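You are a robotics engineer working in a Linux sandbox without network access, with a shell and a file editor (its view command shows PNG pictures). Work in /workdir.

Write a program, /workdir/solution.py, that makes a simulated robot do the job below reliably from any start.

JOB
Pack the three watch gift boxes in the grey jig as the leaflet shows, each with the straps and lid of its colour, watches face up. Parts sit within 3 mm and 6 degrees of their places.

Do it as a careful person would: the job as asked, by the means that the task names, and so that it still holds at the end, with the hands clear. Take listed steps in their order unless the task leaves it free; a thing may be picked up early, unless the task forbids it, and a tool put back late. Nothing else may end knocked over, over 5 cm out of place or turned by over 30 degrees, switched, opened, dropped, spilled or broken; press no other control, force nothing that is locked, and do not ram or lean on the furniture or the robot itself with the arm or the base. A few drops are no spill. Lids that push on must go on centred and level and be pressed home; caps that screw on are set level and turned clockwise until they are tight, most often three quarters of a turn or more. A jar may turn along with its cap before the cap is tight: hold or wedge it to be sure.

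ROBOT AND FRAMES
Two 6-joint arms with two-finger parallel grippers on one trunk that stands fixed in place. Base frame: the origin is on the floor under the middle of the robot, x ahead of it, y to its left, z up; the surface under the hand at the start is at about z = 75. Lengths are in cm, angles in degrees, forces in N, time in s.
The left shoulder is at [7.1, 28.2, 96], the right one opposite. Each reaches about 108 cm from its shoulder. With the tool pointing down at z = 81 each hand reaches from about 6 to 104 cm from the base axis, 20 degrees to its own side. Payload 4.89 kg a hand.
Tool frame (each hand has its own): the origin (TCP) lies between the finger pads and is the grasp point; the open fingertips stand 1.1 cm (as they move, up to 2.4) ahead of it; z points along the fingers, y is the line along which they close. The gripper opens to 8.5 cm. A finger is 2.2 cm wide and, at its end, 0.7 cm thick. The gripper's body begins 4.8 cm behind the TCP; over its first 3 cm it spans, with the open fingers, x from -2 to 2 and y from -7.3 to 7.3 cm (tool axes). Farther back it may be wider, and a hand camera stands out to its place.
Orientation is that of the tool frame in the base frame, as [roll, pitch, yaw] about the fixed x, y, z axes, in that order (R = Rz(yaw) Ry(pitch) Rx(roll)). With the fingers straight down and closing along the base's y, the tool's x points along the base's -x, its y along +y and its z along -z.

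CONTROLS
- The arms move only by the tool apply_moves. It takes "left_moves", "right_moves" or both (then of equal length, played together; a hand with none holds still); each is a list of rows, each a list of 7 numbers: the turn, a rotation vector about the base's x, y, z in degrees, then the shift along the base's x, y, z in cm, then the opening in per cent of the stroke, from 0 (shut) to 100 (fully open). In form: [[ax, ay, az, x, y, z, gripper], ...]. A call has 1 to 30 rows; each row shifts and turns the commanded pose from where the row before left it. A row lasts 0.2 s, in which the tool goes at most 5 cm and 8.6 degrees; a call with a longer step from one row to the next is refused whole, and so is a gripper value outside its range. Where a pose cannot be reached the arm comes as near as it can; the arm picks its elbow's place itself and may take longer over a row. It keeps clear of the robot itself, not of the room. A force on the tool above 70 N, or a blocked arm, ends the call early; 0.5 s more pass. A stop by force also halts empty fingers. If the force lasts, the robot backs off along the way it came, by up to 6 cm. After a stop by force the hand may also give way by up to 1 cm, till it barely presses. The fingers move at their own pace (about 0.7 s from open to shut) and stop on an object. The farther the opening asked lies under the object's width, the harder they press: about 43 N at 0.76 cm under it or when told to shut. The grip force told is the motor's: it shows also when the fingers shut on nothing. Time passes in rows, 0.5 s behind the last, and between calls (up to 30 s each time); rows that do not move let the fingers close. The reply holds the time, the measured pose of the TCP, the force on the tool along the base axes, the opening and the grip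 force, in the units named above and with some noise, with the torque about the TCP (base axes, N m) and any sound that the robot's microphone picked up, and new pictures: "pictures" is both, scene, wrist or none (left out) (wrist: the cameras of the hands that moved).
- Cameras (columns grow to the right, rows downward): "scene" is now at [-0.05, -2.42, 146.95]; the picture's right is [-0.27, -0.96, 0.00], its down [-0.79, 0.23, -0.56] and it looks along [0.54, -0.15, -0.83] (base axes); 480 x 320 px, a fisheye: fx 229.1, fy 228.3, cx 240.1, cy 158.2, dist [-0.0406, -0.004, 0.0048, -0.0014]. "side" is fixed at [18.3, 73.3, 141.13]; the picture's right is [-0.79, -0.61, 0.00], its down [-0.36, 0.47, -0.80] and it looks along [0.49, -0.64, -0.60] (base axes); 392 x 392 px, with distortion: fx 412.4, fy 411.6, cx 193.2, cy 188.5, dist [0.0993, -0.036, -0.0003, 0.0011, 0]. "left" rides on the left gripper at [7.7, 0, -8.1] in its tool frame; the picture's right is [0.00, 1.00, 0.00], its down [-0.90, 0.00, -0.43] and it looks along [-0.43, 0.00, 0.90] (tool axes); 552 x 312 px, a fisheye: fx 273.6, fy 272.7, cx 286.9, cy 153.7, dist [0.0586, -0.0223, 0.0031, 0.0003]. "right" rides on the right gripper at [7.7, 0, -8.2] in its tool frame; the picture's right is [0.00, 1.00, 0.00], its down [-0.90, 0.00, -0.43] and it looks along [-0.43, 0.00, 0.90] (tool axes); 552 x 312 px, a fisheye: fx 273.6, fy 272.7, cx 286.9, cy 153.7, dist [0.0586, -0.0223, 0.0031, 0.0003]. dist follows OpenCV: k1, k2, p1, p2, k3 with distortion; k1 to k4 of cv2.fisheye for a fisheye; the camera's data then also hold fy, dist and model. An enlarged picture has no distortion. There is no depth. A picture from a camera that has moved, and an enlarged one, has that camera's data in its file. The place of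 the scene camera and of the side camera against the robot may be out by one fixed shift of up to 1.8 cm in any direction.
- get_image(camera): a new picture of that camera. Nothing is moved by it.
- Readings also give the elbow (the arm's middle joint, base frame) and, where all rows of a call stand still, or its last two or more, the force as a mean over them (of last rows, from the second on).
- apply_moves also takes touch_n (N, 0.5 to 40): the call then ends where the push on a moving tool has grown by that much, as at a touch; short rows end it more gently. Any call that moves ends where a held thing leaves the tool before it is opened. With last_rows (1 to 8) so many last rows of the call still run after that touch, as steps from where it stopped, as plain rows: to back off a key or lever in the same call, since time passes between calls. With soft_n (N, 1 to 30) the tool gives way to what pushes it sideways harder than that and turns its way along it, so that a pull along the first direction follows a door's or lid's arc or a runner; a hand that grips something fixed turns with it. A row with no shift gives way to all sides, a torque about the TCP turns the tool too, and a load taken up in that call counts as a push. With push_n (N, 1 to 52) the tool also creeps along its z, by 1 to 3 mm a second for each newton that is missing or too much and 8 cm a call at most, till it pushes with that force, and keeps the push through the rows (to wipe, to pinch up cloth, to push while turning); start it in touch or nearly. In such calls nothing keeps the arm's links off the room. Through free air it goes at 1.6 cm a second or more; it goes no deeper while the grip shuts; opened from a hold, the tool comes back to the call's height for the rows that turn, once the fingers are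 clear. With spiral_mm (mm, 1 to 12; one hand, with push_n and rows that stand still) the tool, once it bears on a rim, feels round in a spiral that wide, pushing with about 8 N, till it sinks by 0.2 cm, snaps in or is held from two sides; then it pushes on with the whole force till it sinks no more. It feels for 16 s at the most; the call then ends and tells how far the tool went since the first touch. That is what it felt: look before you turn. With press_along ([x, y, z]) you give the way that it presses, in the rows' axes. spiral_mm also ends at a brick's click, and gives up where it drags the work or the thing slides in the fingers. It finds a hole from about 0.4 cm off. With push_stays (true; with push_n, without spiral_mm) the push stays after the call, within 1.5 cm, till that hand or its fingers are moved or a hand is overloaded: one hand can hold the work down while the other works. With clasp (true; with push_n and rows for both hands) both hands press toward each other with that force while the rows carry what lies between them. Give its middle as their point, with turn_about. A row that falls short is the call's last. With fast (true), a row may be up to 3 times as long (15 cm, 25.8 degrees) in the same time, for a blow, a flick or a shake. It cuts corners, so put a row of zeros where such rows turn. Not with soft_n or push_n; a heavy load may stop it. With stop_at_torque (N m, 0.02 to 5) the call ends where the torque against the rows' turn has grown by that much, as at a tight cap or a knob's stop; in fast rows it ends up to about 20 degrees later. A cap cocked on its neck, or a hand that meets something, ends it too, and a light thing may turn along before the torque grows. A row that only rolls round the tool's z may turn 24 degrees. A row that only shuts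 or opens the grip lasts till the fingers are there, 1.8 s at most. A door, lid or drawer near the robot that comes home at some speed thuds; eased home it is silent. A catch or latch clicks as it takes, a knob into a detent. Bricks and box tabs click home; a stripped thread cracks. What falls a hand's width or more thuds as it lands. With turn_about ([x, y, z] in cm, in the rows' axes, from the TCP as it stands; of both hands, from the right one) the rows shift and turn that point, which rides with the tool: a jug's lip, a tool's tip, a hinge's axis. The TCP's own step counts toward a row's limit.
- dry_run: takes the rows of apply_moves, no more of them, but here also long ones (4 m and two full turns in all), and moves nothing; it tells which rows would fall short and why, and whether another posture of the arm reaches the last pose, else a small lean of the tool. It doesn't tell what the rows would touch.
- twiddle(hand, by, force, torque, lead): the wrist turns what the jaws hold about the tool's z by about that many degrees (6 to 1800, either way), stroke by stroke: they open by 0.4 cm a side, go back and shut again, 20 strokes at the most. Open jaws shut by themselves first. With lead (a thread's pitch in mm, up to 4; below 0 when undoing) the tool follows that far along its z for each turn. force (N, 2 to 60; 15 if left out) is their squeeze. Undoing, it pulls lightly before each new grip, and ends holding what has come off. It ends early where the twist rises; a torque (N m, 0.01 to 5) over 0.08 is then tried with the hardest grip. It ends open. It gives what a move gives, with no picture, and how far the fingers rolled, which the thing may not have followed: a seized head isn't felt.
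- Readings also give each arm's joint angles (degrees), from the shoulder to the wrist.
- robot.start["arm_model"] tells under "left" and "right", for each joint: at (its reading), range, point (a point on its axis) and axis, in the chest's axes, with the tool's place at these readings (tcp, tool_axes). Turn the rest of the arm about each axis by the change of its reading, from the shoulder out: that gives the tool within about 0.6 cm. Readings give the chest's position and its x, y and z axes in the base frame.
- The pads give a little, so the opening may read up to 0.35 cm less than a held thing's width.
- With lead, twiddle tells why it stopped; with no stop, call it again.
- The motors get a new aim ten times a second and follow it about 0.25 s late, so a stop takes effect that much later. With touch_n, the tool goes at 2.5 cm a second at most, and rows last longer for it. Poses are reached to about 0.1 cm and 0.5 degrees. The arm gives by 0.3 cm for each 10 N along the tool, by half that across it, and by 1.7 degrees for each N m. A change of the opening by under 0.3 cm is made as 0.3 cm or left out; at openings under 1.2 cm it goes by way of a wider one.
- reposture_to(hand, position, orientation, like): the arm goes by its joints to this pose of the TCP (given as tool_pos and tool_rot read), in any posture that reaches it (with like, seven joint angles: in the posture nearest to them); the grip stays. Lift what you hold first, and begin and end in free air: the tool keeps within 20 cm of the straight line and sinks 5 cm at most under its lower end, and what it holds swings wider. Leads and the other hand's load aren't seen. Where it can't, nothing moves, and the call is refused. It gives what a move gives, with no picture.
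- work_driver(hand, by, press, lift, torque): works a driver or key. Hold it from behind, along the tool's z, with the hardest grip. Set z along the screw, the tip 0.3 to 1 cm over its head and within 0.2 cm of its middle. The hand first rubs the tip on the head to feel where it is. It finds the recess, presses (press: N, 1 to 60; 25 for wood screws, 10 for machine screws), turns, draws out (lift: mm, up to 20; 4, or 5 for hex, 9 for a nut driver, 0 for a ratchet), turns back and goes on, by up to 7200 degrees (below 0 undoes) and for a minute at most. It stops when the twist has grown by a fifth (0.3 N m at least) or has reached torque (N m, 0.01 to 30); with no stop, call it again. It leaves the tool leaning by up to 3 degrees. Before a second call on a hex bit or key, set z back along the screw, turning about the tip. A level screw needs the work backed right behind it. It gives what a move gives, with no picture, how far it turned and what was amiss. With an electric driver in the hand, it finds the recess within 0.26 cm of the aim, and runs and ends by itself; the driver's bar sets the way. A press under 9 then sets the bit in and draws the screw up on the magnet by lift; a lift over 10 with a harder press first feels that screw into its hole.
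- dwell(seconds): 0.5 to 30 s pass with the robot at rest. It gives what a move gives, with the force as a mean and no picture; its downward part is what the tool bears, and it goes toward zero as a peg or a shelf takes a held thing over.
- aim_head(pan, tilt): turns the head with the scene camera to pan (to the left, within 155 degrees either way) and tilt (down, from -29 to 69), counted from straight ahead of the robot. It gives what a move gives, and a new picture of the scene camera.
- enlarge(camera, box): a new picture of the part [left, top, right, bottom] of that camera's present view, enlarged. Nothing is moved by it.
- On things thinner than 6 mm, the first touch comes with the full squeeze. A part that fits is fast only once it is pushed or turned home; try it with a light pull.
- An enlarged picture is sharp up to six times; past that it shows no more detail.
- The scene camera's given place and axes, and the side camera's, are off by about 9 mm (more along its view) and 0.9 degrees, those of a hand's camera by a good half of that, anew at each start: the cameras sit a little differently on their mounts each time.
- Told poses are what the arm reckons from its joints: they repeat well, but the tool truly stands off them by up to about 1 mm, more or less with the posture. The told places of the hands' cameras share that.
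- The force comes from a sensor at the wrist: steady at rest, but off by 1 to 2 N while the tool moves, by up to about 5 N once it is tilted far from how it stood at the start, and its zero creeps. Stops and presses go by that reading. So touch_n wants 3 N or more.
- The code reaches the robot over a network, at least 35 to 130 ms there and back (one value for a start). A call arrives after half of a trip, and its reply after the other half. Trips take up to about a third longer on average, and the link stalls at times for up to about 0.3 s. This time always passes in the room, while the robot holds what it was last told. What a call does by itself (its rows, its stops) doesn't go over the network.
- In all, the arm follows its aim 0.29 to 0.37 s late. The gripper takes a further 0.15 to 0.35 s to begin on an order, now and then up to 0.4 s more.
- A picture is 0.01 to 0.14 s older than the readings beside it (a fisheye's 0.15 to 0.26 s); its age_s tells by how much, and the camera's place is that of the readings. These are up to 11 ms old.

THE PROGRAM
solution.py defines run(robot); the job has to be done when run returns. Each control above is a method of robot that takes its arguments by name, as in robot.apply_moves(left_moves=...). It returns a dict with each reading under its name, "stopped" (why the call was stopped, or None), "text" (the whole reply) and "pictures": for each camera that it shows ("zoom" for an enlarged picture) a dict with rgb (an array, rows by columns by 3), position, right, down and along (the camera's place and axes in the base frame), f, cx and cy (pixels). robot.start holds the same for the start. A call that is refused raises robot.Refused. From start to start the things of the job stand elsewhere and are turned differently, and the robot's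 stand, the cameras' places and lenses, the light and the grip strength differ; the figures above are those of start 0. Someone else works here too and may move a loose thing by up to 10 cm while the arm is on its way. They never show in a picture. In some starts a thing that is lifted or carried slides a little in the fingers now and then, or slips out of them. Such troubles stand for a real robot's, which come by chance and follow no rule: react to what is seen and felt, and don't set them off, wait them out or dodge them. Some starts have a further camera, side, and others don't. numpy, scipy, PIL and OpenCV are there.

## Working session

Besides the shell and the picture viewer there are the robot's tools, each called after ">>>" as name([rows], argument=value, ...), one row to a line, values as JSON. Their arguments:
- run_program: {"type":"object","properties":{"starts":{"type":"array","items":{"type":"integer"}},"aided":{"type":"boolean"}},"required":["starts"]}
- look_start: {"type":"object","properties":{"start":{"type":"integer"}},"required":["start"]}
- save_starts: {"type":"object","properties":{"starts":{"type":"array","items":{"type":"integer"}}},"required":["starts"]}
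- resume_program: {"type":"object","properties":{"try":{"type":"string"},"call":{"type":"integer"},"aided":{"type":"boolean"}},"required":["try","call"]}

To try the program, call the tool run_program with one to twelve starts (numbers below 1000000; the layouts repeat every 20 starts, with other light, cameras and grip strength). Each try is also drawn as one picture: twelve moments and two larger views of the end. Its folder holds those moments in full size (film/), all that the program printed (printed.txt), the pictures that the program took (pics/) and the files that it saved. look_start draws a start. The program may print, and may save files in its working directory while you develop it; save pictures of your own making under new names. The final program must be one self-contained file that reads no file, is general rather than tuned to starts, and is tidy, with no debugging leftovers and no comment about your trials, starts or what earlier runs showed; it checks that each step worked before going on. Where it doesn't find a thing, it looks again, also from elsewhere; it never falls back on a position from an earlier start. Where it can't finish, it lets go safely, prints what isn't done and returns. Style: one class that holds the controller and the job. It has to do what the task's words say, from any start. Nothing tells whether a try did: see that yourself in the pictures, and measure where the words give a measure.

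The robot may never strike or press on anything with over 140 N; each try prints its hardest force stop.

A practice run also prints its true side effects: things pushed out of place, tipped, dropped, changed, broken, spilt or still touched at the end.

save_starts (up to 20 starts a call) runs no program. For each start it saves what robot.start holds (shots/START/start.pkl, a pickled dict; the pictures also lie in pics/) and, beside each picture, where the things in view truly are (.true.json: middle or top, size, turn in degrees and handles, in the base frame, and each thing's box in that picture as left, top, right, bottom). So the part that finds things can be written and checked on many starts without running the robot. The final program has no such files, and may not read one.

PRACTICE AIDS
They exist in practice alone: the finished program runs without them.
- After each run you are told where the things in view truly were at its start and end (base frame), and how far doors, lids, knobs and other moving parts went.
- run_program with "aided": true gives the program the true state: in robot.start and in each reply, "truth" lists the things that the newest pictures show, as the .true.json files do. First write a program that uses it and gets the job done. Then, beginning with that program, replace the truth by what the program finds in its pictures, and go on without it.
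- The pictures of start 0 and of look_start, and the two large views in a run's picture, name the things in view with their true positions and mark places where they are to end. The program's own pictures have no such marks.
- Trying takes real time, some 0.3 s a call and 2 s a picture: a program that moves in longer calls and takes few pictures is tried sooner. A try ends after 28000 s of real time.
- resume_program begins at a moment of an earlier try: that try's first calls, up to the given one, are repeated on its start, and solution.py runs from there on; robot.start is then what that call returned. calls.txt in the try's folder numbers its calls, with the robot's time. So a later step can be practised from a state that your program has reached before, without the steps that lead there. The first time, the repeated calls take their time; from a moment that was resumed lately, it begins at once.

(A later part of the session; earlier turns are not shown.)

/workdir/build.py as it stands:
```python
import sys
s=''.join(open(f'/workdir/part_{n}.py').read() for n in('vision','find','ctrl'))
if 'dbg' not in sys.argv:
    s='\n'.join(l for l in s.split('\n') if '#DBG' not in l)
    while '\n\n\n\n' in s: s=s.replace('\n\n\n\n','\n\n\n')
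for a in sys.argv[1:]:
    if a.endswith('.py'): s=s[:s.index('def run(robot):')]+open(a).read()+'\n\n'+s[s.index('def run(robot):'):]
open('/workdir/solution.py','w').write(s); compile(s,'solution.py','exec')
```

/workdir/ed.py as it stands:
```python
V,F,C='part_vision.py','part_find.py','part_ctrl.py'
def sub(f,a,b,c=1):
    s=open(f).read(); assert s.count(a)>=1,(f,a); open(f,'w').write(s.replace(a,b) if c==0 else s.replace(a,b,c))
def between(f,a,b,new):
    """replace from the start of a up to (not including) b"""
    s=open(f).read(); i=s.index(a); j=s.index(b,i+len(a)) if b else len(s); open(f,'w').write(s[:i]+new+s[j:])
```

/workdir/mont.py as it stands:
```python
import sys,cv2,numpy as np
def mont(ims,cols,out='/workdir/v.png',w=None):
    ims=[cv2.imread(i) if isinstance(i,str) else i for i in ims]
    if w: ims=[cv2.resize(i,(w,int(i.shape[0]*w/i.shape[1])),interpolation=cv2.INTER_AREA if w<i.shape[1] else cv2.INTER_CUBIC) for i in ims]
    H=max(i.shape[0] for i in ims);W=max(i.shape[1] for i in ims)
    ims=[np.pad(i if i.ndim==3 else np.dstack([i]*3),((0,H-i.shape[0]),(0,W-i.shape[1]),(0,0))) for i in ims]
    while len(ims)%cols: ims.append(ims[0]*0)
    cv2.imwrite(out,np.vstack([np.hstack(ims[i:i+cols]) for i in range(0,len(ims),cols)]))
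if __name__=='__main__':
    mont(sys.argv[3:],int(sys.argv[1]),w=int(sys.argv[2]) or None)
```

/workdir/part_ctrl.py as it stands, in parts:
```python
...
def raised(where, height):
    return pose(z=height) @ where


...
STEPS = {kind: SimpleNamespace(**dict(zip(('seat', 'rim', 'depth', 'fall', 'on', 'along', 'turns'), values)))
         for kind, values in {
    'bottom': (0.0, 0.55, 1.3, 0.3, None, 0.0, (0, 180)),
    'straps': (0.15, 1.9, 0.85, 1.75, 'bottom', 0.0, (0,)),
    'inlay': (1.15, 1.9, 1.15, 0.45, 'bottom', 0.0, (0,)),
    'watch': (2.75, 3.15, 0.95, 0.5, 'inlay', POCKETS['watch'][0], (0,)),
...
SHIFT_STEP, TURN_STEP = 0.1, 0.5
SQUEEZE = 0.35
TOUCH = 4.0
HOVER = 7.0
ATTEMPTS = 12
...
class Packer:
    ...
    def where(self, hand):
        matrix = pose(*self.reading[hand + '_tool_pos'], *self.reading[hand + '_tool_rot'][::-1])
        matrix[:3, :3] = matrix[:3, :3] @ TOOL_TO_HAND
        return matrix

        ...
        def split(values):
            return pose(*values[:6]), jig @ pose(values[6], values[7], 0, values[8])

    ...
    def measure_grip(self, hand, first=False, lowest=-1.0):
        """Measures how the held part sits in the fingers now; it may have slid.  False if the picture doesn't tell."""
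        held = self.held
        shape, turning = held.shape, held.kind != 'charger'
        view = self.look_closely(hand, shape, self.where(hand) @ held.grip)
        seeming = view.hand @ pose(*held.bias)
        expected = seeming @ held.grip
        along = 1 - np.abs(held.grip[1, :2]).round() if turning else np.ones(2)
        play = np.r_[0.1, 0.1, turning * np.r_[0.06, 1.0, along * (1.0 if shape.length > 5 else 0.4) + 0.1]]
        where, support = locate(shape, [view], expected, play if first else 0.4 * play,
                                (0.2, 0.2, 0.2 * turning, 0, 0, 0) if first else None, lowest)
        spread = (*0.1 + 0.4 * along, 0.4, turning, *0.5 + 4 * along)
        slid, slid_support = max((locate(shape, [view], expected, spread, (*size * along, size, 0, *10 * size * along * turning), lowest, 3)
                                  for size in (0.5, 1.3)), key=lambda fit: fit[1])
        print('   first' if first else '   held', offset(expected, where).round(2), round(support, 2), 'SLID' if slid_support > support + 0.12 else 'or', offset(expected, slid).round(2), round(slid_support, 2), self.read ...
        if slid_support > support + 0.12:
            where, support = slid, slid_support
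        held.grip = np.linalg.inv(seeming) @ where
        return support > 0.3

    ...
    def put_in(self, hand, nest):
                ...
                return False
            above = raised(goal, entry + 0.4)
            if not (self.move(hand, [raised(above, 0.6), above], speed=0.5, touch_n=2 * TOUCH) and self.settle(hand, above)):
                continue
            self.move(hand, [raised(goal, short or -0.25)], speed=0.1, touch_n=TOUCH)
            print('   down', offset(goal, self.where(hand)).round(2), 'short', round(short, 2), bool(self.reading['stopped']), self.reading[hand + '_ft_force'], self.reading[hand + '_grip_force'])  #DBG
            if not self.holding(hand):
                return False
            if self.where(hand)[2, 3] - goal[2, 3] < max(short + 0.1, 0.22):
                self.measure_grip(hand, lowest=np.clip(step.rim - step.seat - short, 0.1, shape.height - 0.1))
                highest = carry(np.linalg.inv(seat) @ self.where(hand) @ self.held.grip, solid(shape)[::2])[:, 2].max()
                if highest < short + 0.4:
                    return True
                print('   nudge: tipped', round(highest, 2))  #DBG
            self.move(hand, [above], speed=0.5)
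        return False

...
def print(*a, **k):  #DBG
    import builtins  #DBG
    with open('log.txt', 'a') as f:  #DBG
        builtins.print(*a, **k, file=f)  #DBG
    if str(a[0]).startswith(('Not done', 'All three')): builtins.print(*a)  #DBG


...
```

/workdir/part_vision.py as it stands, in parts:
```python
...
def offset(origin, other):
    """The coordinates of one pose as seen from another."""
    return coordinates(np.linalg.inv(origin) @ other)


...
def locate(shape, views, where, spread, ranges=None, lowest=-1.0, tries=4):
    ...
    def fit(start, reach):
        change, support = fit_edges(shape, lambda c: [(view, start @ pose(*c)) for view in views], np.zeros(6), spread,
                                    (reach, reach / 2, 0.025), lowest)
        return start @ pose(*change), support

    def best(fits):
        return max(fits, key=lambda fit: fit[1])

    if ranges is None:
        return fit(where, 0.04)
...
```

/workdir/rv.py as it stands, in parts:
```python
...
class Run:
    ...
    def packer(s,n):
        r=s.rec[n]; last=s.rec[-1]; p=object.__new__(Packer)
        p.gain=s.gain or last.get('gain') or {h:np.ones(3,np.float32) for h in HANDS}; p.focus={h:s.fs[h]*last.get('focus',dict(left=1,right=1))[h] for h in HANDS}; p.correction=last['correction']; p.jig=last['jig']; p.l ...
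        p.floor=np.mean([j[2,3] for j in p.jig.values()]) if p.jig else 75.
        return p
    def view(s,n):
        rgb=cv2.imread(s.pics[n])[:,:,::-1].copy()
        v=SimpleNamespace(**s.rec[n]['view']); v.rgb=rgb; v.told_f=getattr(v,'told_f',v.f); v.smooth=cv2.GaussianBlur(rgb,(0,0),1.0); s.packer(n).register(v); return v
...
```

>>> run_program(starts=[300,301,302,303,304,305])

```text
start 300: the program ran to its end; ended at 799 s after 469 calls; force stops 0; side effects: none; picture: runs/022_start300/film.png
truly, at the start (base frame, cm): black box bottom middle [63.6, 42.4, 75.9], turned -111.0 degrees; black strap pack middle [59.5, -48.5, 75.5], turned 30.0 degrees; brown box inlay middle [82.5, -24.1, 76.0], turned -180.0 degrees; finished smartwatch middle [53.6, -7.9, 75.6], turned -116.0 degrees; round white charger middle [71.1, -27.1, 75.5], turned -154.0 degrees; black box lid middle [89.3, 36.0, 76.2], turned -172.0 degrees; pink box bottom middle [53.6, 28.4, 75.9], turned 50.0 degrees; pink strap pack middle [52.4, -26.0, 75.5], turned 175.0 degrees; brown box inlay middle [78.1, -36.3, 76.0], turned -74.0 degrees; finished smartwatch middle [50.9, -15.6, 75.6], turned 8.0 degrees; round white charger middle [59.4, -2.1, 75.5], turned -24.0 degrees; pink box lid middle [72.1, 16.3, 76.2], turned -76.0 degrees; blue box bottom middle [55.7, 17.4, 75.9], turned -96.0 degrees; blue strap pack middle [62.1, -30.6, 75.5], turned 160.0 degrees; brown box inlay middle [81.5, -50.0, 76.0], turned -155.0 degrees; finished smartwatch middle [86.7, -2.8, 75.6], turned -94.0 degrees
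truly, at the end (base frame, cm): black box bottom middle [72.4, 4.5, 76.5], turned -90.0 degrees; black strap pack middle [72.5, 4.5, 76.3], turned -90.0 degrees; brown box inlay middle [72.4, -14.5, 77.8], turned -90.0 degrees; finished smartwatch middle [74.9, -5.0, 78.9], turned -90.0 degrees; round white charger middle [69.5, -5.1, 78.9], turned -153.0 degrees; black box lid middle [72.4, 4.5, 78.7], turned -90.0 degrees; pink box bottom middle [72.5, -5.0, 76.5], turned 90.0 degrees; pink strap pack middle [72.5, -5.1, 76.3], turned -89.0 degrees; brown box inlay middle [72.4, 4.5, 77.8], turned -90.0 degrees; finished smartwatch middle [74.8, 4.5, 78.9], turned -89.0 degrees; round white charger middle [69.5, 4.5, 78.9], turned -25.0 degrees; pink box lid middle [72.4, -5.1, 78.7], turned -90.0 degrees; blue box bottom middle [72.4, -14.5, 76.5], turned -90.0 degrees; blue strap pack middle [72.5, -14.6, 76.3], turned -91.0 degrees; brown box inlay middle [72.5, -5.1, 77.8], turned -90.0 degrees; finished smartwatch middle [74.8, -14.6, 78.9], turned -91.0 degrees
All three boxes are packed.

start 301: the program ran to its end; ended at 824 s after 483 calls; force stops 0; side effects: none; picture: runs/022_start301/film.png
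truly, at the start (base frame, cm): black box bottom middle [45.1, 31.8, 75.9], turned -89.0 degrees; black strap pack middle [57.0, -42.3, 75.5], turned -150.0 degrees; brown box inlay middle [69.3, -20.6, 76.0], turned 124.0 degrees; finished smartwatch middle [59.9, 23.2, 75.6], turned -140.0 degrees; round white charger middle [42.5, 7.4, 75.5], turned -159.0 degrees; black box lid middle [81.1, 37.8, 76.2], turned -78.0 degrees; pink box bottom middle [49.7, 45.6, 75.9], turned -85.0 degrees; pink strap pack middle [44.8, -23.4, 75.5], turned -89.0 degrees; brown box inlay middle [65.9, -30.3, 76.0], turned -91.0 degrees; finished smartwatch middle [41.6, -14.3, 75.6], turned -41.0 degrees; round white charger middle [48.4, 6.5, 75.5], turned 102.0 degrees; pink box lid middle [73.8, 17.0, 76.2], turned -173.0 degrees; blue box bottom middle [48.0, 20.2, 75.9], turned -97.0 degrees; blue strap pack middle [46.1, -31.5, 75.5], turned -84.0 degrees; brown box inlay middle [78.8, -41.0, 76.0], turned 141.0 degrees; finished smartwatch middle [47.9, -4.3, 75.6], turned 171.0 degrees
truly, at the end (base frame, cm): black box bottom middle [62.4, 9.5, 76.5], turned -90.0 degrees; black strap pack middle [62.5, 9.5, 76.3], turned -89.0 degrees; brown box inlay middle [62.4, 0.0, 77.8], turned -90.0 degrees; finished smartwatch middle [64.9, -9.6, 78.9], turned -90.0 degrees; round white charger middle [59.3, 0.0, 78.9], turned -160.0 degrees; black box lid middle [62.4, 9.5, 78.7], turned -90.0 degrees; pink box bottom middle [62.4, 0.0, 76.5], turned -90.0 degrees; pink strap pack middle [62.5, 0.0, 76.3], turned -91.0 degrees; brown box inlay middle [62.4, -9.6, 77.8], turned -90.0 degrees; finished smartwatch middle [64.9, 9.6, 78.9], turned -90.0 degrees; round white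 charger middle [59.5, 9.5, 78.9], turned 102.0 degrees; pink box lid middle [62.4, 0.0, 78.7], turned -90.0 degrees; blue box bottom middle [62.4, -9.5, 76.5], turned -90.0 degrees; blue strap pack middle [62.5, -9.5, 76.3], turned -90.0 degrees; brown box inlay middle [62.5, 9.5, 77.8], turned -90.0 degrees; finished smartwatch middle [64.8, 0.0, 78.9], turned -91.0 degrees
All three boxes are packed.

start 302: the program ran to its end; ended at 729 s after 447 calls; force stops 0; side effects: none; picture: runs/022_start302/film.png
truly, at the start (base frame, cm): black box bottom middle [47.1, 26.0, 75.9], turned -112.0 degrees; black strap pack middle [46.1, -46.8, 75.5], turned -60.0 degrees; brown box inlay middle [75.1, -26.8, 76.0], turned -7.0 degrees; finished smartwatch middle [46.6, 2.1, 75.6], turned 3.0 degrees; round white charger middle [49.7, -17.4, 75.5], turned -25.0 degrees; black box lid middle [79.1, 32.1, 76.2], turned -92.0 degrees; pink box bottom middle [52.8, 43.6, 75.9], turned 81.0 degrees; pink strap pack middle [59.2, -26.9, 75.5], turned 72.0 degrees; brown box inlay middle [64.5, -36.3, 76.0], turned -90.0 degrees; finished smartwatch middle [71.7, -12.4, 75.6], turned -90.0 degrees; round white charger middle [40.9, 2.5, 75.5], turned -136.0 degrees; pink box lid middle [72.3, 12.5, 76.2], turned -171.0 degrees; blue box bottom middle [44.9, 11.1, 75.9], turned 71.0 degrees; blue strap pack middle [42.6, -33.2, 75.5], turned -158.0 degrees; brown box inlay middle [81.8, -44.7, 76.0], turned -144.0 degrees; finished smartwatch middle [46.9, -8.0, 75.6], turned -111.0 degrees
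truly, at the end (base frame, cm): black box bottom middle [62.5, 4.5, 76.5], turned -90.0 degrees; black strap pack middle [62.5, 4.5, 76.3], turned -88.0 degrees; brown box inlay middle [62.6, -14.5, 77.8], turned -90.0 degrees; finished smartwatch middle [64.8, -5.0, 78.9], turned -90.0 degrees; round white charger middle [59.6, -14.5, 78.9], turned -25.0 degrees; black box lid middle [62.5, 4.5, 78.7], turned -89.0 degrees; pink box bottom middle [62.5, -5.0, 76.5], turned 90.0 degrees; pink strap pack middle [62.6, -5.1, 76.3], turned -90.0 degrees; brown box inlay middle [62.5, 4.5, 77.8], turned -89.0 degrees; finished smartwatch middle [65.0, -14.5, 78.9], turned -90.0 degrees; round white charger middle [59.4, -5.0, 78.9], turned -137.0 degrees; pink box lid middle [62.5, -4.9, 78.7], turned -90.0 degrees; blue box bottom middle [62.6, -14.5, 76.5], turned 90.0 degrees; blue strap pack middle [62.5, -14.5, 76.3], turned -90.0 degrees; brown box inlay middle [62.5, -4.9, 77.8], turned -90.0 degrees; finished smartwatch middle [64.9, 4.5, 78.9], turned -90.0 degrees
All three boxes are packed.

start 303: the program ran to its end; ended at 769 s after 458 calls; force stops 0; side effects: none; picture: runs/022_start303/film.png
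truly, at the start (base frame, cm): black box bottom middle [61.4, 31.1, 75.9], turned -91.0 degrees; black strap pack middle [60.6, -43.0, 75.5], turned -77.0 degrees; brown box inlay middle [80.0, -21.3, 76.0], turned -69.0 degrees; finished smartwatch middle [61.0, -17.1, 75.6], turned -146.0 degrees; round white charger middle [57.0, 11.8, 75.5], turned 137.0 degrees; black box lid middle [88.8, 44.3, 76.2], turned -84.0 degrees; pink box bottom middle [68.3, 49.6, 75.9], turned 52.0 degrees; pink strap pack middle [62.3, -23.9, 75.5], turned -91.0 degrees; brown box inlay middle [87.3, -33.9, 76.0], turned 114.0 degrees; finished smartwatch middle [58.9, -5.6, 75.6], turned -8.0 degrees; round white charger middle [88.7, -12.2, 75.5], turned 38.0 degrees; pink box lid middle [78.3, 21.2, 76.2], turned -88.0 degrees; blue box bottom middle [65.3, 18.8, 75.9], turned 8.0 degrees; blue strap pack middle [63.6, -33.2, 75.5], turned -105.0 degrees; brown box inlay middle [81.8, -46.4, 76.0], turned -41.0 degrees; finished smartwatch middle [61.7, 3.6, 75.6], turned -91.0 degrees
truly, at the end (base frame, cm): black box bottom middle [77.5, 9.6, 76.5], turned -90.0 degrees; black strap pack middle [77.5, 9.6, 76.3], turned -91.0 degrees; brown box inlay middle [77.5, -9.5, 77.8], turned -90.0 degrees; finished smartwatch middle [79.9, -9.5, 78.9], turned -90.0 degrees; round white charger middle [74.6, -0.1, 78.9], turned 137.0 degrees; black box lid middle [77.6, 9.6, 78.7], turned -90.0 degrees; pink box bottom middle [77.5, 0.0, 76.5], turned 90.0 degrees; pink strap pack middle [77.5, 0.0, 76.3], turned -90.0 degrees; brown box inlay middle [77.6, 9.6, 77.8], turned -90.0 degrees; finished smartwatch middle [79.9, 0.0, 78.9], turned -89.0 degrees; round white charger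 middle [74.5, -9.5, 78.9], turned 36.0 degrees; pink box lid middle [77.5, 0.0, 78.7], turned -90.0 degrees; blue box bottom middle [77.5, -9.5, 76.5], turned 90.0 degrees; blue strap pack middle [77.5, -9.6, 76.3], turned -90.0 degrees; brown box inlay middle [77.5, 0.0, 77.8], turned -90.0 degrees; finished smartwatch middle [80.0, 9.6, 78.9], turned -90.0 degrees
All three boxes are packed.

start 304: the program ran to its end; ended at 758 s after 439 calls; force stops 0; side effects: none; picture: runs/022_start304/film.png
truly, at the start (base frame, cm): black box bottom middle [54.0, 42.8, 75.9], turned -81.0 degrees; black strap pack middle [54.4, -39.9, 75.5], turned -93.0 degrees; brown box inlay middle [71.8, -11.8, 76.0], turned -77.0 degrees; finished smartwatch middle [71.7, 28.8, 75.6], turned -7.0 degrees; round white charger middle [42.8, 41.4, 75.5], turned -123.0 degrees; black box lid middle [70.6, 58.2, 76.2], turned -107.0 degrees; pink box bottom middle [50.6, 58.2, 75.9], turned 84.0 degrees; pink strap pack middle [56.0, -11.2, 75.5], turned -87.0 degrees; brown box inlay middle [69.2, -20.7, 76.0], turned -89.0 degrees; finished smartwatch middle [68.3, 37.4, 75.6], turned 169.0 degrees; round white charger middle [55.3, 18.7, 75.5], turned 47.0 degrees; pink box lid middle [87.2, 32.9, 76.2], turned -149.0 degrees; blue box bottom middle [51.5, 32.6, 75.9], turned -75.0 degrees; blue strap pack middle [54.4, -20.5, 75.5], turned 122.0 degrees; brown box inlay middle [73.8, -38.4, 76.0], turned -148.0 degrees; finished smartwatch middle [54.1, 5.5, 75.6], turned 37.0 degrees
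truly, at the end (base frame, cm): black box bottom middle [67.6, 19.5, 76.5], turned -90.0 degrees; black strap pack middle [67.6, 19.5, 76.3], turned -89.0 degrees; brown box inlay middle [67.5, 10.0, 77.8], turned -90.0 degrees; finished smartwatch middle [70.0, 19.5, 78.9], turned -90.0 degrees; round white charger middle [64.5, 9.9, 78.9], turned -123.0 degrees; black box lid middle [67.6, 19.5, 78.7], turned -90.0 degrees; pink box bottom middle [67.4, 10.0, 76.5], turned 90.0 degrees; pink strap pack middle [67.4, 10.0, 76.3], turned -90.0 degrees; brown box inlay middle [67.5, 0.5, 77.8], turned -90.0 degrees; finished smartwatch middle [69.9, 0.5, 78.9], turned -90.0 degrees; round white charger middle [64.6, 19.6, 78.9], turned 48.0 degrees; pink box lid middle [67.5, 9.9, 78.7], turned -90.0 degrees; blue box bottom middle [67.5, 0.5, 76.5], turned -90.0 degrees; blue strap pack middle [67.6, 0.5, 76.3], turned -90.0 degrees; brown box inlay middle [67.6, 19.5, 77.8], turned -90.0 degrees; finished smartwatch middle [69.9, 9.9, 78.9], turned -90.0 degrees
All three boxes are packed.

start 305: the program ran to its end; ended at 738 s after 442 calls; force stops 0; side effects: none; picture: runs/022_start305/film.png
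truly, at the start (base frame, cm): black box bottom middle [59.7, 25.0, 75.9], turned -73.0 degrees; black strap pack middle [63.0, -53.0, 75.5], turned 109.0 degrees; brown box inlay middle [94.8, -33.4, 76.0], turned -78.0 degrees; finished smartwatch middle [58.8, -7.4, 75.6], turned 139.0 degrees; round white charger middle [61.1, 0.4, 75.5], turned 50.0 degrees; black box lid middle [81.7, 36.9, 76.2], turned 138.0 degrees; pink box bottom middle [60.0, 44.4, 75.9], turned -1.0 degrees; pink strap pack middle [73.2, -27.9, 75.5], turned 73.0 degrees; brown box inlay middle [73.6, -47.2, 76.0], turned 174.0 degrees; finished smartwatch middle [61.1, -26.0, 75.6], turned 71.0 degrees; round white charger middle [91.0, -1.2, 75.5], turned -172.0 degrees; pink box lid middle [79.5, 17.5, 76.2], turned -90.0 degrees; blue box bottom middle [59.9, 12.5, 75.9], turned -113.0 degrees; blue strap pack middle [61.1, -41.5, 75.5], turned 66.0 degrees; brown box inlay middle [90.1, -46.3, 76.0], turned -129.0 degrees; finished smartwatch middle [62.3, -15.5, 75.6], turned -103.0 degrees
truly, at the end (base frame, cm): black box bottom middle [77.5, 4.5, 76.5], turned -90.0 degrees; black strap pack middle [77.5, 4.6, 76.3], turned -89.0 degrees; brown box inlay middle [77.4, -14.4, 77.8], turned -90.0 degrees; finished smartwatch middle [79.8, -5.0, 78.9], turned -90.0 degrees; round white charger middle [74.5, 4.4, 78.9], turned 51.0 degrees; black box lid middle [77.5, 4.5, 78.7], turned 90.0 degrees; pink box bottom middle [77.5, -5.0, 76.5], turned -90.0 degrees; pink strap pack middle [77.4, -4.9, 76.3], turned -90.0 degrees; brown box inlay middle [77.5, 4.5, 77.8], turned -90.0 degrees; finished smartwatch middle [79.8, 4.5, 78.9], turned -90.0 degrees; round white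 charger middle [74.4, -5.0, 78.9], turned -171.0 degrees; pink box lid middle [77.4, -5.0, 78.7], turned -90.0 degrees; blue box bottom middle [77.5, -14.5, 76.5], turned -90.0 degrees; blue strap pack middle [77.5, -14.5, 76.3], turned -90.0 degrees; brown box inlay middle [77.5, -5.0, 77.8], turned -90.0 degrees; finished smartwatch middle [79.8, -14.4, 78.9], turned -90.0 degrees
All three boxes are packed.
```

```bash
cd /workdir && mkdir -p good022 && cp part_*.py good022/ && python3 stats.py 022 | cut -c1-170; grep -ac SLID runs/022*/log.txt; python3 stats.py 022 -s -q | grep -E "^(down|inspect)" | cut -c1-150
```

```text
== 022_start300 All three boxes are packed. lid blue 758
   bottom pink 179: v32 moved [-.1 .41 . -3.33] .06
   bottom pink 179: v33 part not there
   bottom pink 179: try 2 down [-. -. .24 .18 -.31 -.1] short .04 True [-.7, .7, .9] 6
   bottom pink 179: try 3 down [.02 .02 .23 .15 .04 -.1] short .05 True [-.5, .7, .6] 
   bottom pink 179: try 4 down [.04 .07 .23 .14 .39 -.22] short .07 False [.0, 1.8, 1.
   bottom pink 179: try 5 down [-.04 -.03 .43 -.09 -.03 -.11] short .12 True [-.4, .4,
   bottom pink 179: try 6 down [.03 .02 .17 .24 -.09 .22] short 0 True [.5, -.1, -.1] 
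== 022_start301 All three boxes are packed. lid blue 772
   inlay blue 404: STOP stopped in row 13 (right hand): the held thing left the tool; the commanded pose is now the measured one [71.22, -9.87, 83.29] 4.52 .0 419.6
   inlay blue 404: v81 v82 v83 stray upright ([70.0, -15.7, 75.4, 8.4, -.1, 9.4], .94, .95, False) [70.5 -13.3]
   lid blue 772: try 2 down [.07 .01 -.03 .01 -.12 .13] short 0 True [.6, -.2, .7] 
== 022_start302 All three boxes are packed. lid blue 689
   bottom pink 172: v32 moved [-.13 .38 . 2.18] .04
   bottom pink 172: v33 part not there
   lid black 610: try 2 down [.06 -.05 -.06 .09 .02 .09] short 0 True [.7, -1.5, .6]
== 022_start303 All three boxes are packed. lid blue 728
   watch black 420: v86 moved [.16 -.13 . 1.08] .02
   watch black 420: v87 part not there
   lid black 636: try 2 down [.06 .02 .65 .13 -.04 .03] short 0 True [-.9, -.4, .7] 
   lid black 636: try 3 down [-.01 -.06 .07 .1 -.09 .04] short 0 True [-.7, -.1, .9]
== 022_start304 All three boxes are packed. lid blue 717
== 022_start305 All three boxes are packed. lid blue 698
runs/022_start300/log.txt:3
runs/022_start301/log.txt:2
runs/022_start302/log.txt:0
runs/022_start303/log.txt:1
runs/022_start304/log.txt:0
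runs/022_start305/log.txt:0
down bottom 23 med [ 0.01  0.   -0.06  0.12 -0.04 -0.01  7.6 ] sd [0.03 0.04 0.17 0.16 0.22 0.16] minsup 4.80
down charger 18 med [-0.01 -0.02  0.23 -0.01  0.    0.   18.1 ] sd [0.04 0.04 0.05 0.14 0.15 0.11] minsup 8.20
down inlay 19 med [ 0.03  0.03  0.   -0.05 -0.07 -0.01  8.8 ] sd [0.03 0.03 0.08 0.13 0.16 0.17] minsup 6.80
down lid 22 med [ 0.01  0.01 -0.01  0.07 -0.08  0.06  9.15] sd [0.04 0.04 0.44 0.13 0.09 0.09] minsup 7.20
down straps 18 med [-0.01  0.01  1.58 -0.08 -0.11  0.01  8.55] sd [0.05 0.04 0.14 0.15 0.13 0.22] minsup 6.20
down watch 18 med [ 0.01 -0.01  0.23 -0.01  0.05 -0.01 18.05] sd [0.04 0.05 0.04 0.2  0.1  0.18] minsup 17.70
inspect bottom 18 med [ 0.   -0.02 -0.04  0.04 -0.24 -0.01  0.71] sd [0.05 0.05 0.03 0.17 0.25 0.11] minsup 0.65
inspect charger 18 med [ 0.03 -0.02 -0.01  0.   -0.08 -0.04  0.88] sd [0.05 0.04 0.04 0.   0.28 0.07] minsup 0.70
inspect inlay 22 med [ 0.    0.01  0.04  0.01 -0.01  0.04  0.9 ] sd [0.03 0.02 0.06 0.12 0.54 0.06] minsup 0.73
inspect lid 18 med [ 0.01  0.02 -0.04  0.07 -0.11 -0.01  0.91] sd [0.06 0.04 0.03 0.21 0.17 0.15] minsup 0.86
inspect straps 18 med [ 0.01  0.02 -0.02 -0.22 -0.29  0.1   0.93] sd [0.04 0.06 0.02 0.66 0.06 0.08] minsup 0.87
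inspect watch 18 med [-0.05 -0.01  0.12 -0.05 -0.22  0.15  0.58] sd [0.08 0.05 0.07 0.43 0.59 0.41] minsup 0.49
```

```bash
cd /workdir && f() { grep -a -A$3 "^$2" runs/022_start$1/log.txt | sed -E 's/ +/ /g; s/([ [-])0\./\1./g' | cut -c1-150; }; f 300 "bottom pink 179" 42; f 303 "lid black 636" 18; f 301 "lid blue 772" 13
```

```text
lid blue 772.0
 [v175] seen left [ 65.5 33.8 75. 161.46] .92 .92 grasp [ . 180. .] 6.5 -.6
 [v176] grip 5.36 10.3 [.4, -.2, .7] bias -.01
 [v177] first [-.06 -. -.07 .01 .01 .01] .74 or [-.08 . -.08 -.01 .04 .1 ] .76 10.3
 route [[9.0, 17.0], [9.0, -10.0]]
 [v178] held [-.03 -.01 .01 -.07 -.24 . ] .15 SLID [ .02 -. -.68 .16 .24 -.04] .81 9.9
 [v179] base [-. -.03 -.01] .82 .3
 down [ .08 -.03 1.11 .06 -.15 .13] short 0 True [.7, .3, -.1] 10.1
 route []
 [v180] held [-. . . .02 -.03 -. ] .8 or [ . -. . .03 -.04 -.06] .8 10.3
 [v181] base [ .04 -.03 .08] .91 .3
 down [ .07 .01 -.03 .01 -.12 .13] short 0 True [.6, -.2, .7] 10.6
 [v182] held [-.05 . -.04 -.06 .06 .01] .92 or [-.06 .01 -.05 -.07 .09 .15] .93 10.6
 [v183] level [ .05 . -.05 -.03 -.08 -. ] .91 free [ .05 . -.06 -.03 -.1 -.01] .91
```

```bash
cd /workdir && cat > lg.sh <<'EOF'
#!/bin/bash
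# lg.sh RUN START "kind colour" N
grep -a -m1 -A$4 "^$3" runs/$1_start$2/log.txt | sed -E 's/ +/ /g; s/([ [-])0\./\1./g; s/ or \[.*\] \.[0-9]+//' | cut -c1-150
EOF
chmod +x lg.sh; ./lg.sh 022 300 "bottom pink" 44; ./lg.sh 022 303 "lid black" 17; ./lg.sh 022 302 "lid black" 13
```

```text
bottom pink 178.9
 [v31] seen left [ 53.64 28.43 75.02 140.28] .74 .7 grasp [ . 180. .] 6.5 -.4
 [v32] moved [-.1 .41 . -3.33] .06
 [v33] part not there
 [v34]bottom pink 192.0
 [v35] seen left [ 55.24 37.77 75.02 147.07] .73 .7 grasp [ -. 180. .] 6.5 -.4
 [v36] grip 5.35 4.8 [.2, .5, 1.4] bias .01
 [v37] first [ .21 -.09 .17 -.12 -.22 -.01] .71 4.4
 route [[-11.0, .0]]
 [v38] held [-.01 .01 -.01 .03 .14 -. ] .66 4.7
 down [-.06 .01 .37 -.16 .07 .12] short .08 True [-.4, .3, 1.1] 6.2
 route []
 [v39] held [-.05 .01 -.04 -.14 1.23 . ] .5 SLID [-.19 .01 -.05 -.15 1.29 .1 ] .68 6.9
 down [-. -. .24 .18 -.31 -.1 ] short .04 True [-.7, .7, .9] 6.0
 route []
 [v40] held [-.01 -. . -.03 .34 .01] .68 6.3
 down [ .02 .02 .23 .15 .04 -.1 ] short .05 True [-.5, .7, .6] 6.3
 route []
 [v41] held [-.01 . .01 -.01 .55 .01] .68 5.9
 down [ .04 .07 .23 .14 .39 -.22] short .07 False [.0, 1.8, 1.1] 6.3
 route []
 [v42] held [ .01 -.01 .07 .16 -1.08 .01] .65 6.4
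 down [-.04 -.03 .43 -.09 -.03 -.11] short .12 True [-.4, .4, .7] 6.3
 route []
 [v43] held [ .01 .03 .02 .07 .43 -. ] .2 SLID [ .04 .01 -.51 -.17 -.74 .07] .7 6.5
 down [ .03 .02 .17 .24 -.09 .22] short 0 True [.5, -.1, -.1] 6.8
 [v44] held [ .02 -. .04 .02 -.79 .01] .72 6.8
 [v45] level [-.04 -.02 -.01 .36 -.38 -. ] .72 free [-.04 -.02 -.01 .36 -.41 .01] .72
 inspect [-.04 -.02 -.01 .36 -.38 -. ] .72 .7
bottom blue 263.1
 [v46] seen left [ 55.8 17.47 75.02 173.62] .76 .7 grasp [ . 180. .] 6.5 -.7
 [v47] grip 5.35 5.0 [.9, .0, .5] bias .03
 [v48] first [-.04 -.01 -.05 -.12 .36 -.01] .73 4.7
 route [[-11.0, -10.0]]
 [v49] held [-.01 -.01 . -.01 -.06 -. ] .72 5.5
 down [-. . -.06 -.07 -.1 .01] short 0 False [-.1, .7, 2.3] 4.8
 [v50] held [-.02 . -.01 .05 .3 . ] .75 4.8
 [v51] level [-.05 .01 -.01 -.05 -.23 -.12] .7 free [-.05 . -.02 -.03 -.31 -.17] .7
 inspect [-.05 .01 -.01 -.05 -.23 -.12] .7 .7
straps black 293.9
 [v52] seen right [ 59.48 -48.51 75.02 120.34] .91 .93 grasp [. . .] 5.6 .5
 [v53] grip 4.49 6.5 [-.3, .0, .7] bias -.05
 [v54] first [-.01 .01 -.07 -.07 -.54 .01] .92 6.7
 route [[-11.0, 9.0]]
 [v55] held [ .09 -.01 -.04 .05 -1.09 -. ] .34 SLID [-.01 . -.51 -.17 .38 .1 ] .89 7.1
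lid black 635.9
 [v149] seen left [88.79 44.23 75.01 6.55] .71 .94 grasp [. . .] 6.5 -.7
 [v150] grip 5.37 9.3 [-.4, -.4, .1] bias -.14
 [v151] first [-.05 -.01 .08 -.12 .01 .01] .74 9.4
 route [[9.0, 10.0]]
 [v152] held [ . . .01 -.07 -.29 . ] .84 9.1
 [v153] base [-.01 .01 -.07] .8 .3
 down [ .07 -.06 1.29 -.06 -.18 .02] short 0 True [-.7, -.4, -.4] 9.0
 route []
 [v154] held [-.02 . .02 .04 1.54 . ] .82 9.0
 [v155] base [-.01 -.03 -.15] .81 .3
 down [ .06 .02 .65 .13 -.04 .03] short 0 True [-.9, -.4, .7] 9.3
 route []
 [v156] held [ .03 -. .01 .12 .11 . ] .56 SLID [-.09 . .06 .08 5.15 .09] .85 9.1
 [v157] base [.02 .01 .2 ] .8 .3
 down [-.01 -.06 .07 .1 -.09 .04] short 0 True [-.7, -.1, .9] 10.0
 [v158] held [ .01 . .02 .05 -.08 . ] .88 10.0
 [v159] level [ .1 .04 -.03 .2 .13 .12] .86 free [ .1 .04 -.03 .2 .13 .23] .86
lid black 610.5
 [v149] seen left [79.04 32.11 75.02 -1.34] .71 .94 grasp [. . .] 6.5 -.8
 [v150] grip 5.36 8.6 [.2, -1.2, 1.1] bias .0
 [v151] first [ .06 -.02 -.06 -.21 -.18 -. ] .77 8.9
 route [[9.0, 10.0]]
 [v152] held [-.02 -. .02 -. -.08 -. ] .82 8.5
 [v153] base [-.02 -. -. ] .84 .3
 down [-.07 -.06 1.21 .27 .03 .19] short 0 True [1.0, -1.6, 2.0] 8.4
 route []
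 [v154] held [-.02 -. .02 .04 -.31 -. ] .83 8.7
 [v155] base [ .04 -.01 .22] .89 .3
 down [ .06 -.05 -.06 .09 .02 .09] short 0 True [.7, -1.5, .6] 9.6
 [v156] held [-. . .03 .03 -.01 . ] .9 9.6
 [v157] level [ .03 -.03 -.04 .65 .03 .32] .91 free [ .03 -.03 -.04 .65 .02 .54] .92
```

```bash
cd /workdir && export OMP_NUM_THREADS=1 && cat > e6.py <<'EOF'
from ed import *
sub(C,"(0.2, 0.2, 0.2 * turning, 0, 0, 0) if first else None, lowest)","(0.1, 0.1, 0.1 * turning, 0, 0, 0) if first else None, lowest, 1)")
sub(C,"< max(short + 0.1, 0.22):","< max(short + 0.1, min(0.55 * entry, 0.35)):")
EOF
python3 e6.py && cat > t8.py <<'EOF'
# replays the 'first' measurements of a run with the present code
from rv import *
import re,io,contextlib
out={}
def one(d):
    r=Run(d[5:]); rows=[]
    for m in re.finditer(r'\[v(\d+)\] +first \[(.*?)\] ([\d.]+)',open(d+'/log.txt').read()):
        n=int(m[1]); p=r.packer(n); v=r.view(n); h=p.held
        p.look_closely=lambda *a:v; p.where=lambda hand:v.hand; p.reading={v.name+'_grip_force':0}
        g=h.grip.copy(); S.print=lambda *a:None; p.measure_grip(v.name,True)
        rows.append((h.kind,d[-3:],n,offset(g,h.grip),np.array(m[2].split(),float)))
    return rows
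if __name__=='__main__':
    from multiprocessing import Pool
    cv2.setNumThreads(1)
    with Pool(2) as P: rows=sum(P.map(one,sorted(glob.glob('runs/'+sys.argv[1]+'*'))),[])
    for k in STEPS:
        for j in (3,4):
            A=np.array([r[j] for r in rows if r[0]==k]); print(k,'new' if j==3 else 'old',np.median(A,0),A.std(0))
    for r in rows:
        if np.abs(r[3][:3]).max()>.14 or np.abs(r[3]-r[4])[:3].max()>.08: print(*r)
EOF
python3 build.py dbg && python3 t8.py 022 | sed -E 's/ +/ /g; s/([ [-])0\./\1./g'
```

```text
bottom new [-.01 -. -.09 -.07 -.17 . ] [.04 .04 .07 .07 .21 .01]
bottom old [-.01 . -.09 -.04 .08 . ] [.08 .03 .06 .07 .33 .01]
straps new [ .04 -. -.07 -.07 -.61 . ] [.02 .02 .02 .19 .09 .02]
straps old [ .04 . -.07 -.07 -.61 . ] [.02 .01 .02 .19 .1 .02]
inlay new [ .05 . -.07 -.03 -.37 -. ] [.03 .02 .03 .16 .1 .01]
inlay old [ .05 . -.08 -.02 -.39 . ] [.03 .02 .04 .15 .12 .01]
watch new [ .02 .01 -.03 .1 -.12 . ] [.02 .01 .02 .25 .17 .01]
watch old [ .01 .01 -.02 .1 -.09 . ] [.03 .02 .03 .26 .3 .01]
charger new [-.01 .01 . -. . . ] [.03 .02 . . . . ]
charger old [-.01 .01 . . . . ] [.03 .02 . . . . ]
lid new [ . -.01 -. -.11 -.05 . ] [.03 .02 .03 .22 .07 .03]
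lid old [ .01 -.01 -.02 -.1 -.06 .01] [.06 .02 .04 .22 .1 .03]
bottom 300 37 [-.06 -.02 -.06 -.09 .22 -.02] [ .21 -.09 .17 -.12 -.22 -.01]
bottom 301 33 [ .01 .07 .09 -.15 .37 -.01] [ .04 -. -.12 -.11 .26 -.01]
watch 301 123 [ .06 .01 -.07 -.25 -. .01] [-.05 -.01 .05 -.27 .67 .01]
bottom 302 37 [ .01 -.05 .11 .01 -.51 . ] [-.08 .01 -.1 .08 .37 -. ]
bottom 303 39 [ .03 -.07 .1 -.08 -.34 .01] [-.06 . -.09 -.03 .39 -.01]
```

```bash
cd /workdir && export OMP_NUM_THREADS=1 && cat > e7.py <<'EOF'
from ed import *
sub(V,"""    def best(fits):
        return max(fits, key=lambda fit: fit[1])
""","""    def best(fits):
        limits = np.where(ranges[:3], 1.5 * np.array(ranges[:3]) + 0.03, np.inf)
        return max(fits, key=lambda fit: fit[1] - 0.2 * (np.abs(offset(where, fit[0])[:3]) > limits).any())
""")
sub(C,"""        expected = seeming @ held.grip
""","""        expected = raised(seeming @ held.grip, -CLOSING_SAG * (first and turning))
""")
sub(C,"(0.1, 0.1, 0.1 * turning, 0, 0, 0) if first else None, lowest, 1)","(0.1, 0.1, 0.06 * turning, 0, 0, 0) if first else None, lowest)")
sub(C,"SQUEEZE = 0.35\n","SQUEEZE = 0.35\nCLOSING_SAG = 0.06\n")
EOF
python3 e7.py && python3 build.py dbg && python3 t8.py 022 | sed -E 's/ +/ /g; s/([ [-])0\./\1./g' | grep -v old;  python3 t8.py 021_start211 | sed -E 's/ +/ /g; s/([ [-])0\./\1./g' | grep -v "old\|charger 211"
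```

```text
bottom new [-.02 . -.09 -.04 .01 -. ] [.05 .02 .02 .08 .31 .01]
straps new [ .04 -. -.07 -.07 -.63 . ] [.02 .02 .02 .19 .09 .02]
inlay new [ .05 . -.07 -.02 -.39 -. ] [.03 .02 .04 .16 .1 .01]
watch new [ .02 .01 -.03 .1 -.11 . ] [.02 .01 .02 .26 .21 .01]
charger new [-.01 .01 . -. . . ] [.03 .02 . . . . ]
lid new [ . -.01 -.01 -.1 -.05 . ] [.05 .02 .04 .22 .09 .03]
bottom 300 37 [-.06 -.02 -.06 -.09 .23 -.02] [ .21 -.09 .17 -.12 -.22 -.01]
inlay 301 80 [ .1 . -.15 -.03 -.59 -.01] [ .12 . -.16 -.03 -.59 -.01]
inlay 301 86 [ .05 . -.15 -.02 -.47 .02] [ .06 . -.16 -.02 -.46 .02]
watch 301 123 [ .04 .01 -.04 -.28 .12 .01] [-.05 -.01 .05 -.27 .67 .01]
bottom new [ .04 -.03 -.11 .21 -.23 -. ] [.02 . .02 .44 .22 .02]
straps new [ .05 -.02 -.1 .03 -.78 .01] [.03 . .01 .24 .02 .02]
inlay new [ .09 -.02 -.11 .06 -.78 . ] [. .01 .01 .02 .04 . ]
watch new [ .02 -.02 -.03 .11 -.19 . ] [.02 .01 .01 .07 .03 . ]
charger new [-.01 -.03 . . . . ] [.02 .01 . . . . ]
lid new [ .06 -.05 -.07 .51 -.3 -.02] [.09 .03 .01 .4 .29 .01]
bottom 211 27 [ .06 -.03 -.11 .55 -.23 .01] [-.01 -. .01 .19 .77 -.03]
bottom 211 33 [ .04 -.03 -.15 .21 -.03 -. ] [ .04 -.03 -.15 .21 -.02 -. ]
inlay 211 66 [ .09 -.03 -.13 .06 -.78 .01] [ .01 . -.02 .09 -.1 .02]
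```

```bash
cd /workdir && python3 build.py dbg drops.py && echo ok
```

```text
ok
```

>>> run_program(starts=[306,309,310,314], aided=true)

```text
start 306: the program ran to its end; ended at 2272 s after 1117 calls; force stops 0; side effects: none; picture: runs/023_start306/film.png
truly, at the start (base frame, cm): black box bottom middle [58.5, 33.0, 75.9], turned -17.0 degrees; black strap pack middle [49.4, -45.7, 75.5], turned 120.0 degrees; brown box inlay middle [71.8, -22.3, 76.0], turned -116.0 degrees; finished smartwatch middle [82.1, -5.6, 75.6], turned 85.0 degrees; round white charger middle [44.9, 41.9, 75.5], turned -94.0 degrees; black box lid middle [79.3, 41.5, 76.2], turned -122.0 degrees; pink box bottom middle [53.5, 50.2, 75.9], turned 13.0 degrees; pink strap pack middle [49.2, -15.0, 75.5], turned 92.0 degrees; brown box inlay middle [79.6, -37.4, 76.0], turned 75.0 degrees; finished smartwatch middle [53.5, -8.3, 75.6], turned 160.0 degrees; round white charger middle [42.9, 16.2, 75.5], turned 118.0 degrees; pink box lid middle [77.5, 20.5, 76.2], turned -93.0 degrees; blue box bottom middle [51.6, 17.4, 75.9], turned 166.0 degrees; blue strap pack middle [51.3, -33.9, 75.5], turned -135.0 degrees; brown box inlay middle [65.9, -41.1, 76.0], turned 137.0 degrees; finished smartwatch middle [57.4, -24.8, 75.6], turned -178.0 degrees
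truly, at the end (base frame, cm): black box bottom middle [67.6, 9.5, 76.5], turned -90.0 degrees; black strap pack middle [67.4, 9.5, 76.3], turned -90.0 degrees; brown box inlay middle [67.4, -9.5, 77.8], turned -90.0 degrees; finished smartwatch middle [69.7, 0.0, 78.9], turned -90.0 degrees; round white charger middle [64.7, 9.5, 78.9], turned -95.0 degrees; black box lid middle [77.5, 20.6, 78.6], turned -100.0 degrees; pink box bottom middle [67.4, -0.1, 76.5], turned 90.0 degrees; pink strap pack middle [67.3, -0.1, 76.3], turned -89.0 degrees; brown box inlay middle [67.6, 9.5, 77.8], turned -90.0 degrees; finished smartwatch middle [69.9, -9.5, 78.9], turned -90.0 degrees; round white charger middle [64.4, 0.0, 78.9], turned 139.0 degrees; pink box lid middle [77.5, 20.5, 76.2], turned -93.0 degrees; blue box bottom middle [67.4, -9.5, 76.5], turned 90.0 degrees; blue strap pack middle [67.4, -9.5, 76.3], turned -89.0 degrees; brown box inlay middle [67.4, -0.1, 77.8], turned -90.0 degrees; finished smartwatch middle [70.0, 9.5, 78.9], turned -90.0 degrees
Not done: the lid of the black box
Not done: the lid of the pink box

start 309: the program ran to its end; ended at 1545 s after 913 calls; force stops 0; side effects: none; picture: runs/023_start309/film.png
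truly, at the start (base frame, cm): black box bottom middle [51.5, 43.3, 75.9], turned -59.0 degrees; black strap pack middle [52.6, -34.1, 75.5], turned 130.0 degrees; brown box inlay middle [75.0, -11.2, 76.0], turned 88.0 degrees; finished smartwatch middle [53.5, 21.0, 75.6], turned -9.0 degrees; round white charger middle [43.3, 14.4, 75.5], turned -103.0 degrees; black box lid middle [80.2, 44.4, 76.2], turned 29.0 degrees; pink box bottom middle [49.0, 61.8, 75.9], turned 142.0 degrees; pink strap pack middle [49.4, -5.1, 75.5], turned -9.0 degrees; brown box inlay middle [75.4, -21.1, 76.0], turned -83.0 degrees; finished smartwatch middle [49.1, 8.1, 75.6], turned -149.0 degrees; round white charger middle [56.5, 0.3, 75.5], turned 168.0 degrees; pink box lid middle [78.3, 26.5, 76.2], turned -2.0 degrees; blue box bottom middle [52.7, 31.5, 75.9], turned -101.0 degrees; blue strap pack middle [48.1, -22.7, 75.5], turned -113.0 degrees; brown box inlay middle [74.6, -31.9, 76.0], turned -43.0 degrees; finished smartwatch middle [59.7, -14.7, 75.6], turned 118.0 degrees
truly, at the end (base frame, cm): black box bottom middle [67.6, 19.5, 76.5], turned -90.0 degrees; black strap pack middle [67.6, 19.5, 76.3], turned -91.0 degrees; brown box inlay middle [67.5, 0.5, 77.8], turned -90.0 degrees; finished smartwatch middle [69.9, 9.9, 78.9], turned -89.0 degrees; round white charger middle [64.6, 9.9, 78.9], turned -101.0 degrees; black box lid middle [67.6, 19.6, 78.7], turned 90.0 degrees; pink box bottom middle [67.5, 9.9, 76.5], turned 90.0 degrees; pink strap pack middle [67.5, 10.0, 76.3], turned -89.0 degrees; brown box inlay middle [67.6, 19.5, 77.8], turned -90.0 degrees; finished smartwatch middle [69.8, 0.5, 78.9], turned -89.0 degrees; round white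 charger middle [64.6, 19.5, 78.9], turned 169.0 degrees; pink box lid middle [67.5, 9.9, 78.7], turned -89.0 degrees; blue box bottom middle [67.5, 0.5, 76.5], turned -90.0 degrees; blue strap pack middle [67.5, 0.5, 76.3], turned -91.0 degrees; brown box inlay middle [67.5, 9.9, 77.8], turned -90.0 degrees; finished smartwatch middle [70.0, 19.5, 78.9], turned -90.0 degrees
All three boxes are packed.

start 310: the program ran to its end; ended at 1677 s after 913 calls; force stops 0; side effects: none; picture: runs/023_start310/film.png
truly, at the start (base frame, cm): black box bottom middle [36.3, 41.9, 75.9], turned 20.0 degrees; black strap pack middle [51.9, -48.3, 75.5], turned -52.0 degrees; brown box inlay middle [68.9, -17.4, 76.0], turned -78.0 degrees; finished smartwatch middle [44.8, 15.2, 75.6], turned 11.0 degrees; round white charger middle [36.7, 10.1, 75.5], turned -23.0 degrees; black box lid middle [62.9, 53.3, 76.2], turned 136.0 degrees; pink box bottom middle [43.8, 55.6, 75.9], turned -104.0 degrees; pink strap pack middle [39.7, -14.3, 75.5], turned 20.0 degrees; brown box inlay middle [54.5, -24.0, 76.0], turned 112.0 degrees; finished smartwatch middle [39.1, 0.0, 75.6], turned -152.0 degrees; round white charger middle [32.2, 0.1, 75.5], turned -116.0 degrees; pink box lid middle [55.8, 26.3, 76.2], turned 86.0 degrees; blue box bottom middle [38.4, 26.8, 75.9], turned 155.0 degrees; blue strap pack middle [39.3, -32.8, 75.5], turned 113.0 degrees; brown box inlay middle [71.1, -42.6, 76.0], turned 18.0 degrees; finished smartwatch middle [46.1, -3.6, 75.6], turned -75.0 degrees
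truly, at the end (base frame, cm): black box bottom middle [57.4, 14.6, 76.5], turned 90.0 degrees; black strap pack middle [57.3, 14.5, 76.3], turned -90.0 degrees; brown box inlay middle [57.5, -4.5, 77.8], turned -90.0 degrees; finished smartwatch middle [59.8, 14.5, 78.9], turned -91.0 degrees; round white charger middle [54.4, 14.5, 78.9], turned -23.0 degrees; black box lid middle [57.4, 14.5, 78.7], turned 90.0 degrees; pink box bottom middle [57.5, 4.9, 76.5], turned -90.0 degrees; pink strap pack middle [57.4, 5.0, 76.3], turned -90.0 degrees; brown box inlay middle [57.5, 4.9, 77.8], turned -90.0 degrees; finished smartwatch middle [59.9, 4.9, 78.9], turned -90.0 degrees; round white charger middle [54.6, 4.9, 78.9], turned -122.0 degrees; pink box lid middle [57.5, 4.9, 78.7], turned 90.0 degrees; blue box bottom middle [57.5, -4.5, 76.5], turned 90.0 degrees; blue strap pack middle [57.5, -4.5, 76.3], turned -90.0 degrees; brown box inlay middle [57.4, 14.5, 77.8], turned -90.0 degrees; finished smartwatch middle [50.3, 22.3, 77.1], turned 86.0 degrees
Not done: the watch of the blue box
Not done: the charger of the blue box
Not done: the lid of the blue box

start 314: the program ran to its end; ended at 1090 s after 648 calls; force stops 0; side effects: none; picture: runs/023_start314/film.png
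truly, at the start (base frame, cm): black box bottom middle [52.7, 36.3, 75.9], turned -101.0 degrees; black strap pack middle [71.8, -43.1, 75.5], turned -168.0 degrees; brown box inlay middle [73.4, -16.5, 76.0], turned -112.0 degrees; finished smartwatch middle [54.0, 14.3, 75.6], turned -88.0 degrees; round white charger middle [78.0, 19.4, 75.5], turned -51.0 degrees; black box lid middle [87.2, 52.3, 76.2], turned -41.0 degrees; pink box bottom middle [55.4, 49.6, 75.9], turned 22.0 degrees; pink strap pack middle [50.1, -14.0, 75.5], turned 122.0 degrees; brown box inlay middle [68.6, -28.1, 76.0], turned -89.0 degrees; finished smartwatch middle [53.8, 6.1, 75.6], turned 54.0 degrees; round white charger middle [46.9, 2.3, 75.5], turned 48.0 degrees; pink box lid middle [73.1, 28.2, 76.2], turned -85.0 degrees; blue box bottom middle [52.5, 24.5, 75.9], turned -36.0 degrees; blue strap pack middle [55.3, -29.9, 75.5], turned -15.0 degrees; brown box inlay middle [58.5, -42.4, 76.0], turned -120.0 degrees; finished smartwatch middle [53.9, -3.6, 75.6], turned -129.0 degrees
truly, at the end (base frame, cm): black box bottom middle [67.5, 14.6, 76.5], turned -90.0 degrees; black strap pack middle [67.4, 14.6, 76.3], turned -89.0 degrees; brown box inlay middle [67.4, -4.5, 77.8], turned -90.0 degrees; finished smartwatch middle [69.9, -4.5, 78.9], turned -90.0 degrees; round white charger middle [64.5, 14.5, 78.9], turned -52.0 degrees; black box lid middle [67.5, 14.5, 78.7], turned -90.0 degrees; pink box bottom middle [67.5, 5.0, 76.5], turned 90.0 degrees; pink strap pack middle [67.4, 5.0, 76.3], turned -89.0 degrees; brown box inlay middle [67.5, 14.5, 77.8], turned -90.0 degrees; finished smartwatch middle [69.9, 14.6, 78.9], turned -90.0 degrees; round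 white charger middle [64.5, 5.0, 78.9], turned 52.0 degrees; pink box lid middle [67.4, 5.1, 78.7], turned -90.0 degrees; blue box bottom middle [67.5, -4.5, 76.5], turned -90.0 degrees; blue strap pack middle [67.5, -4.5, 76.3], turned -93.0 degrees; brown box inlay middle [67.4, 5.1, 77.8], turned -90.0 degrees; finished smartwatch middle [69.9, 5.0, 78.9], turned -90.0 degrees
All three boxes are packed.
```

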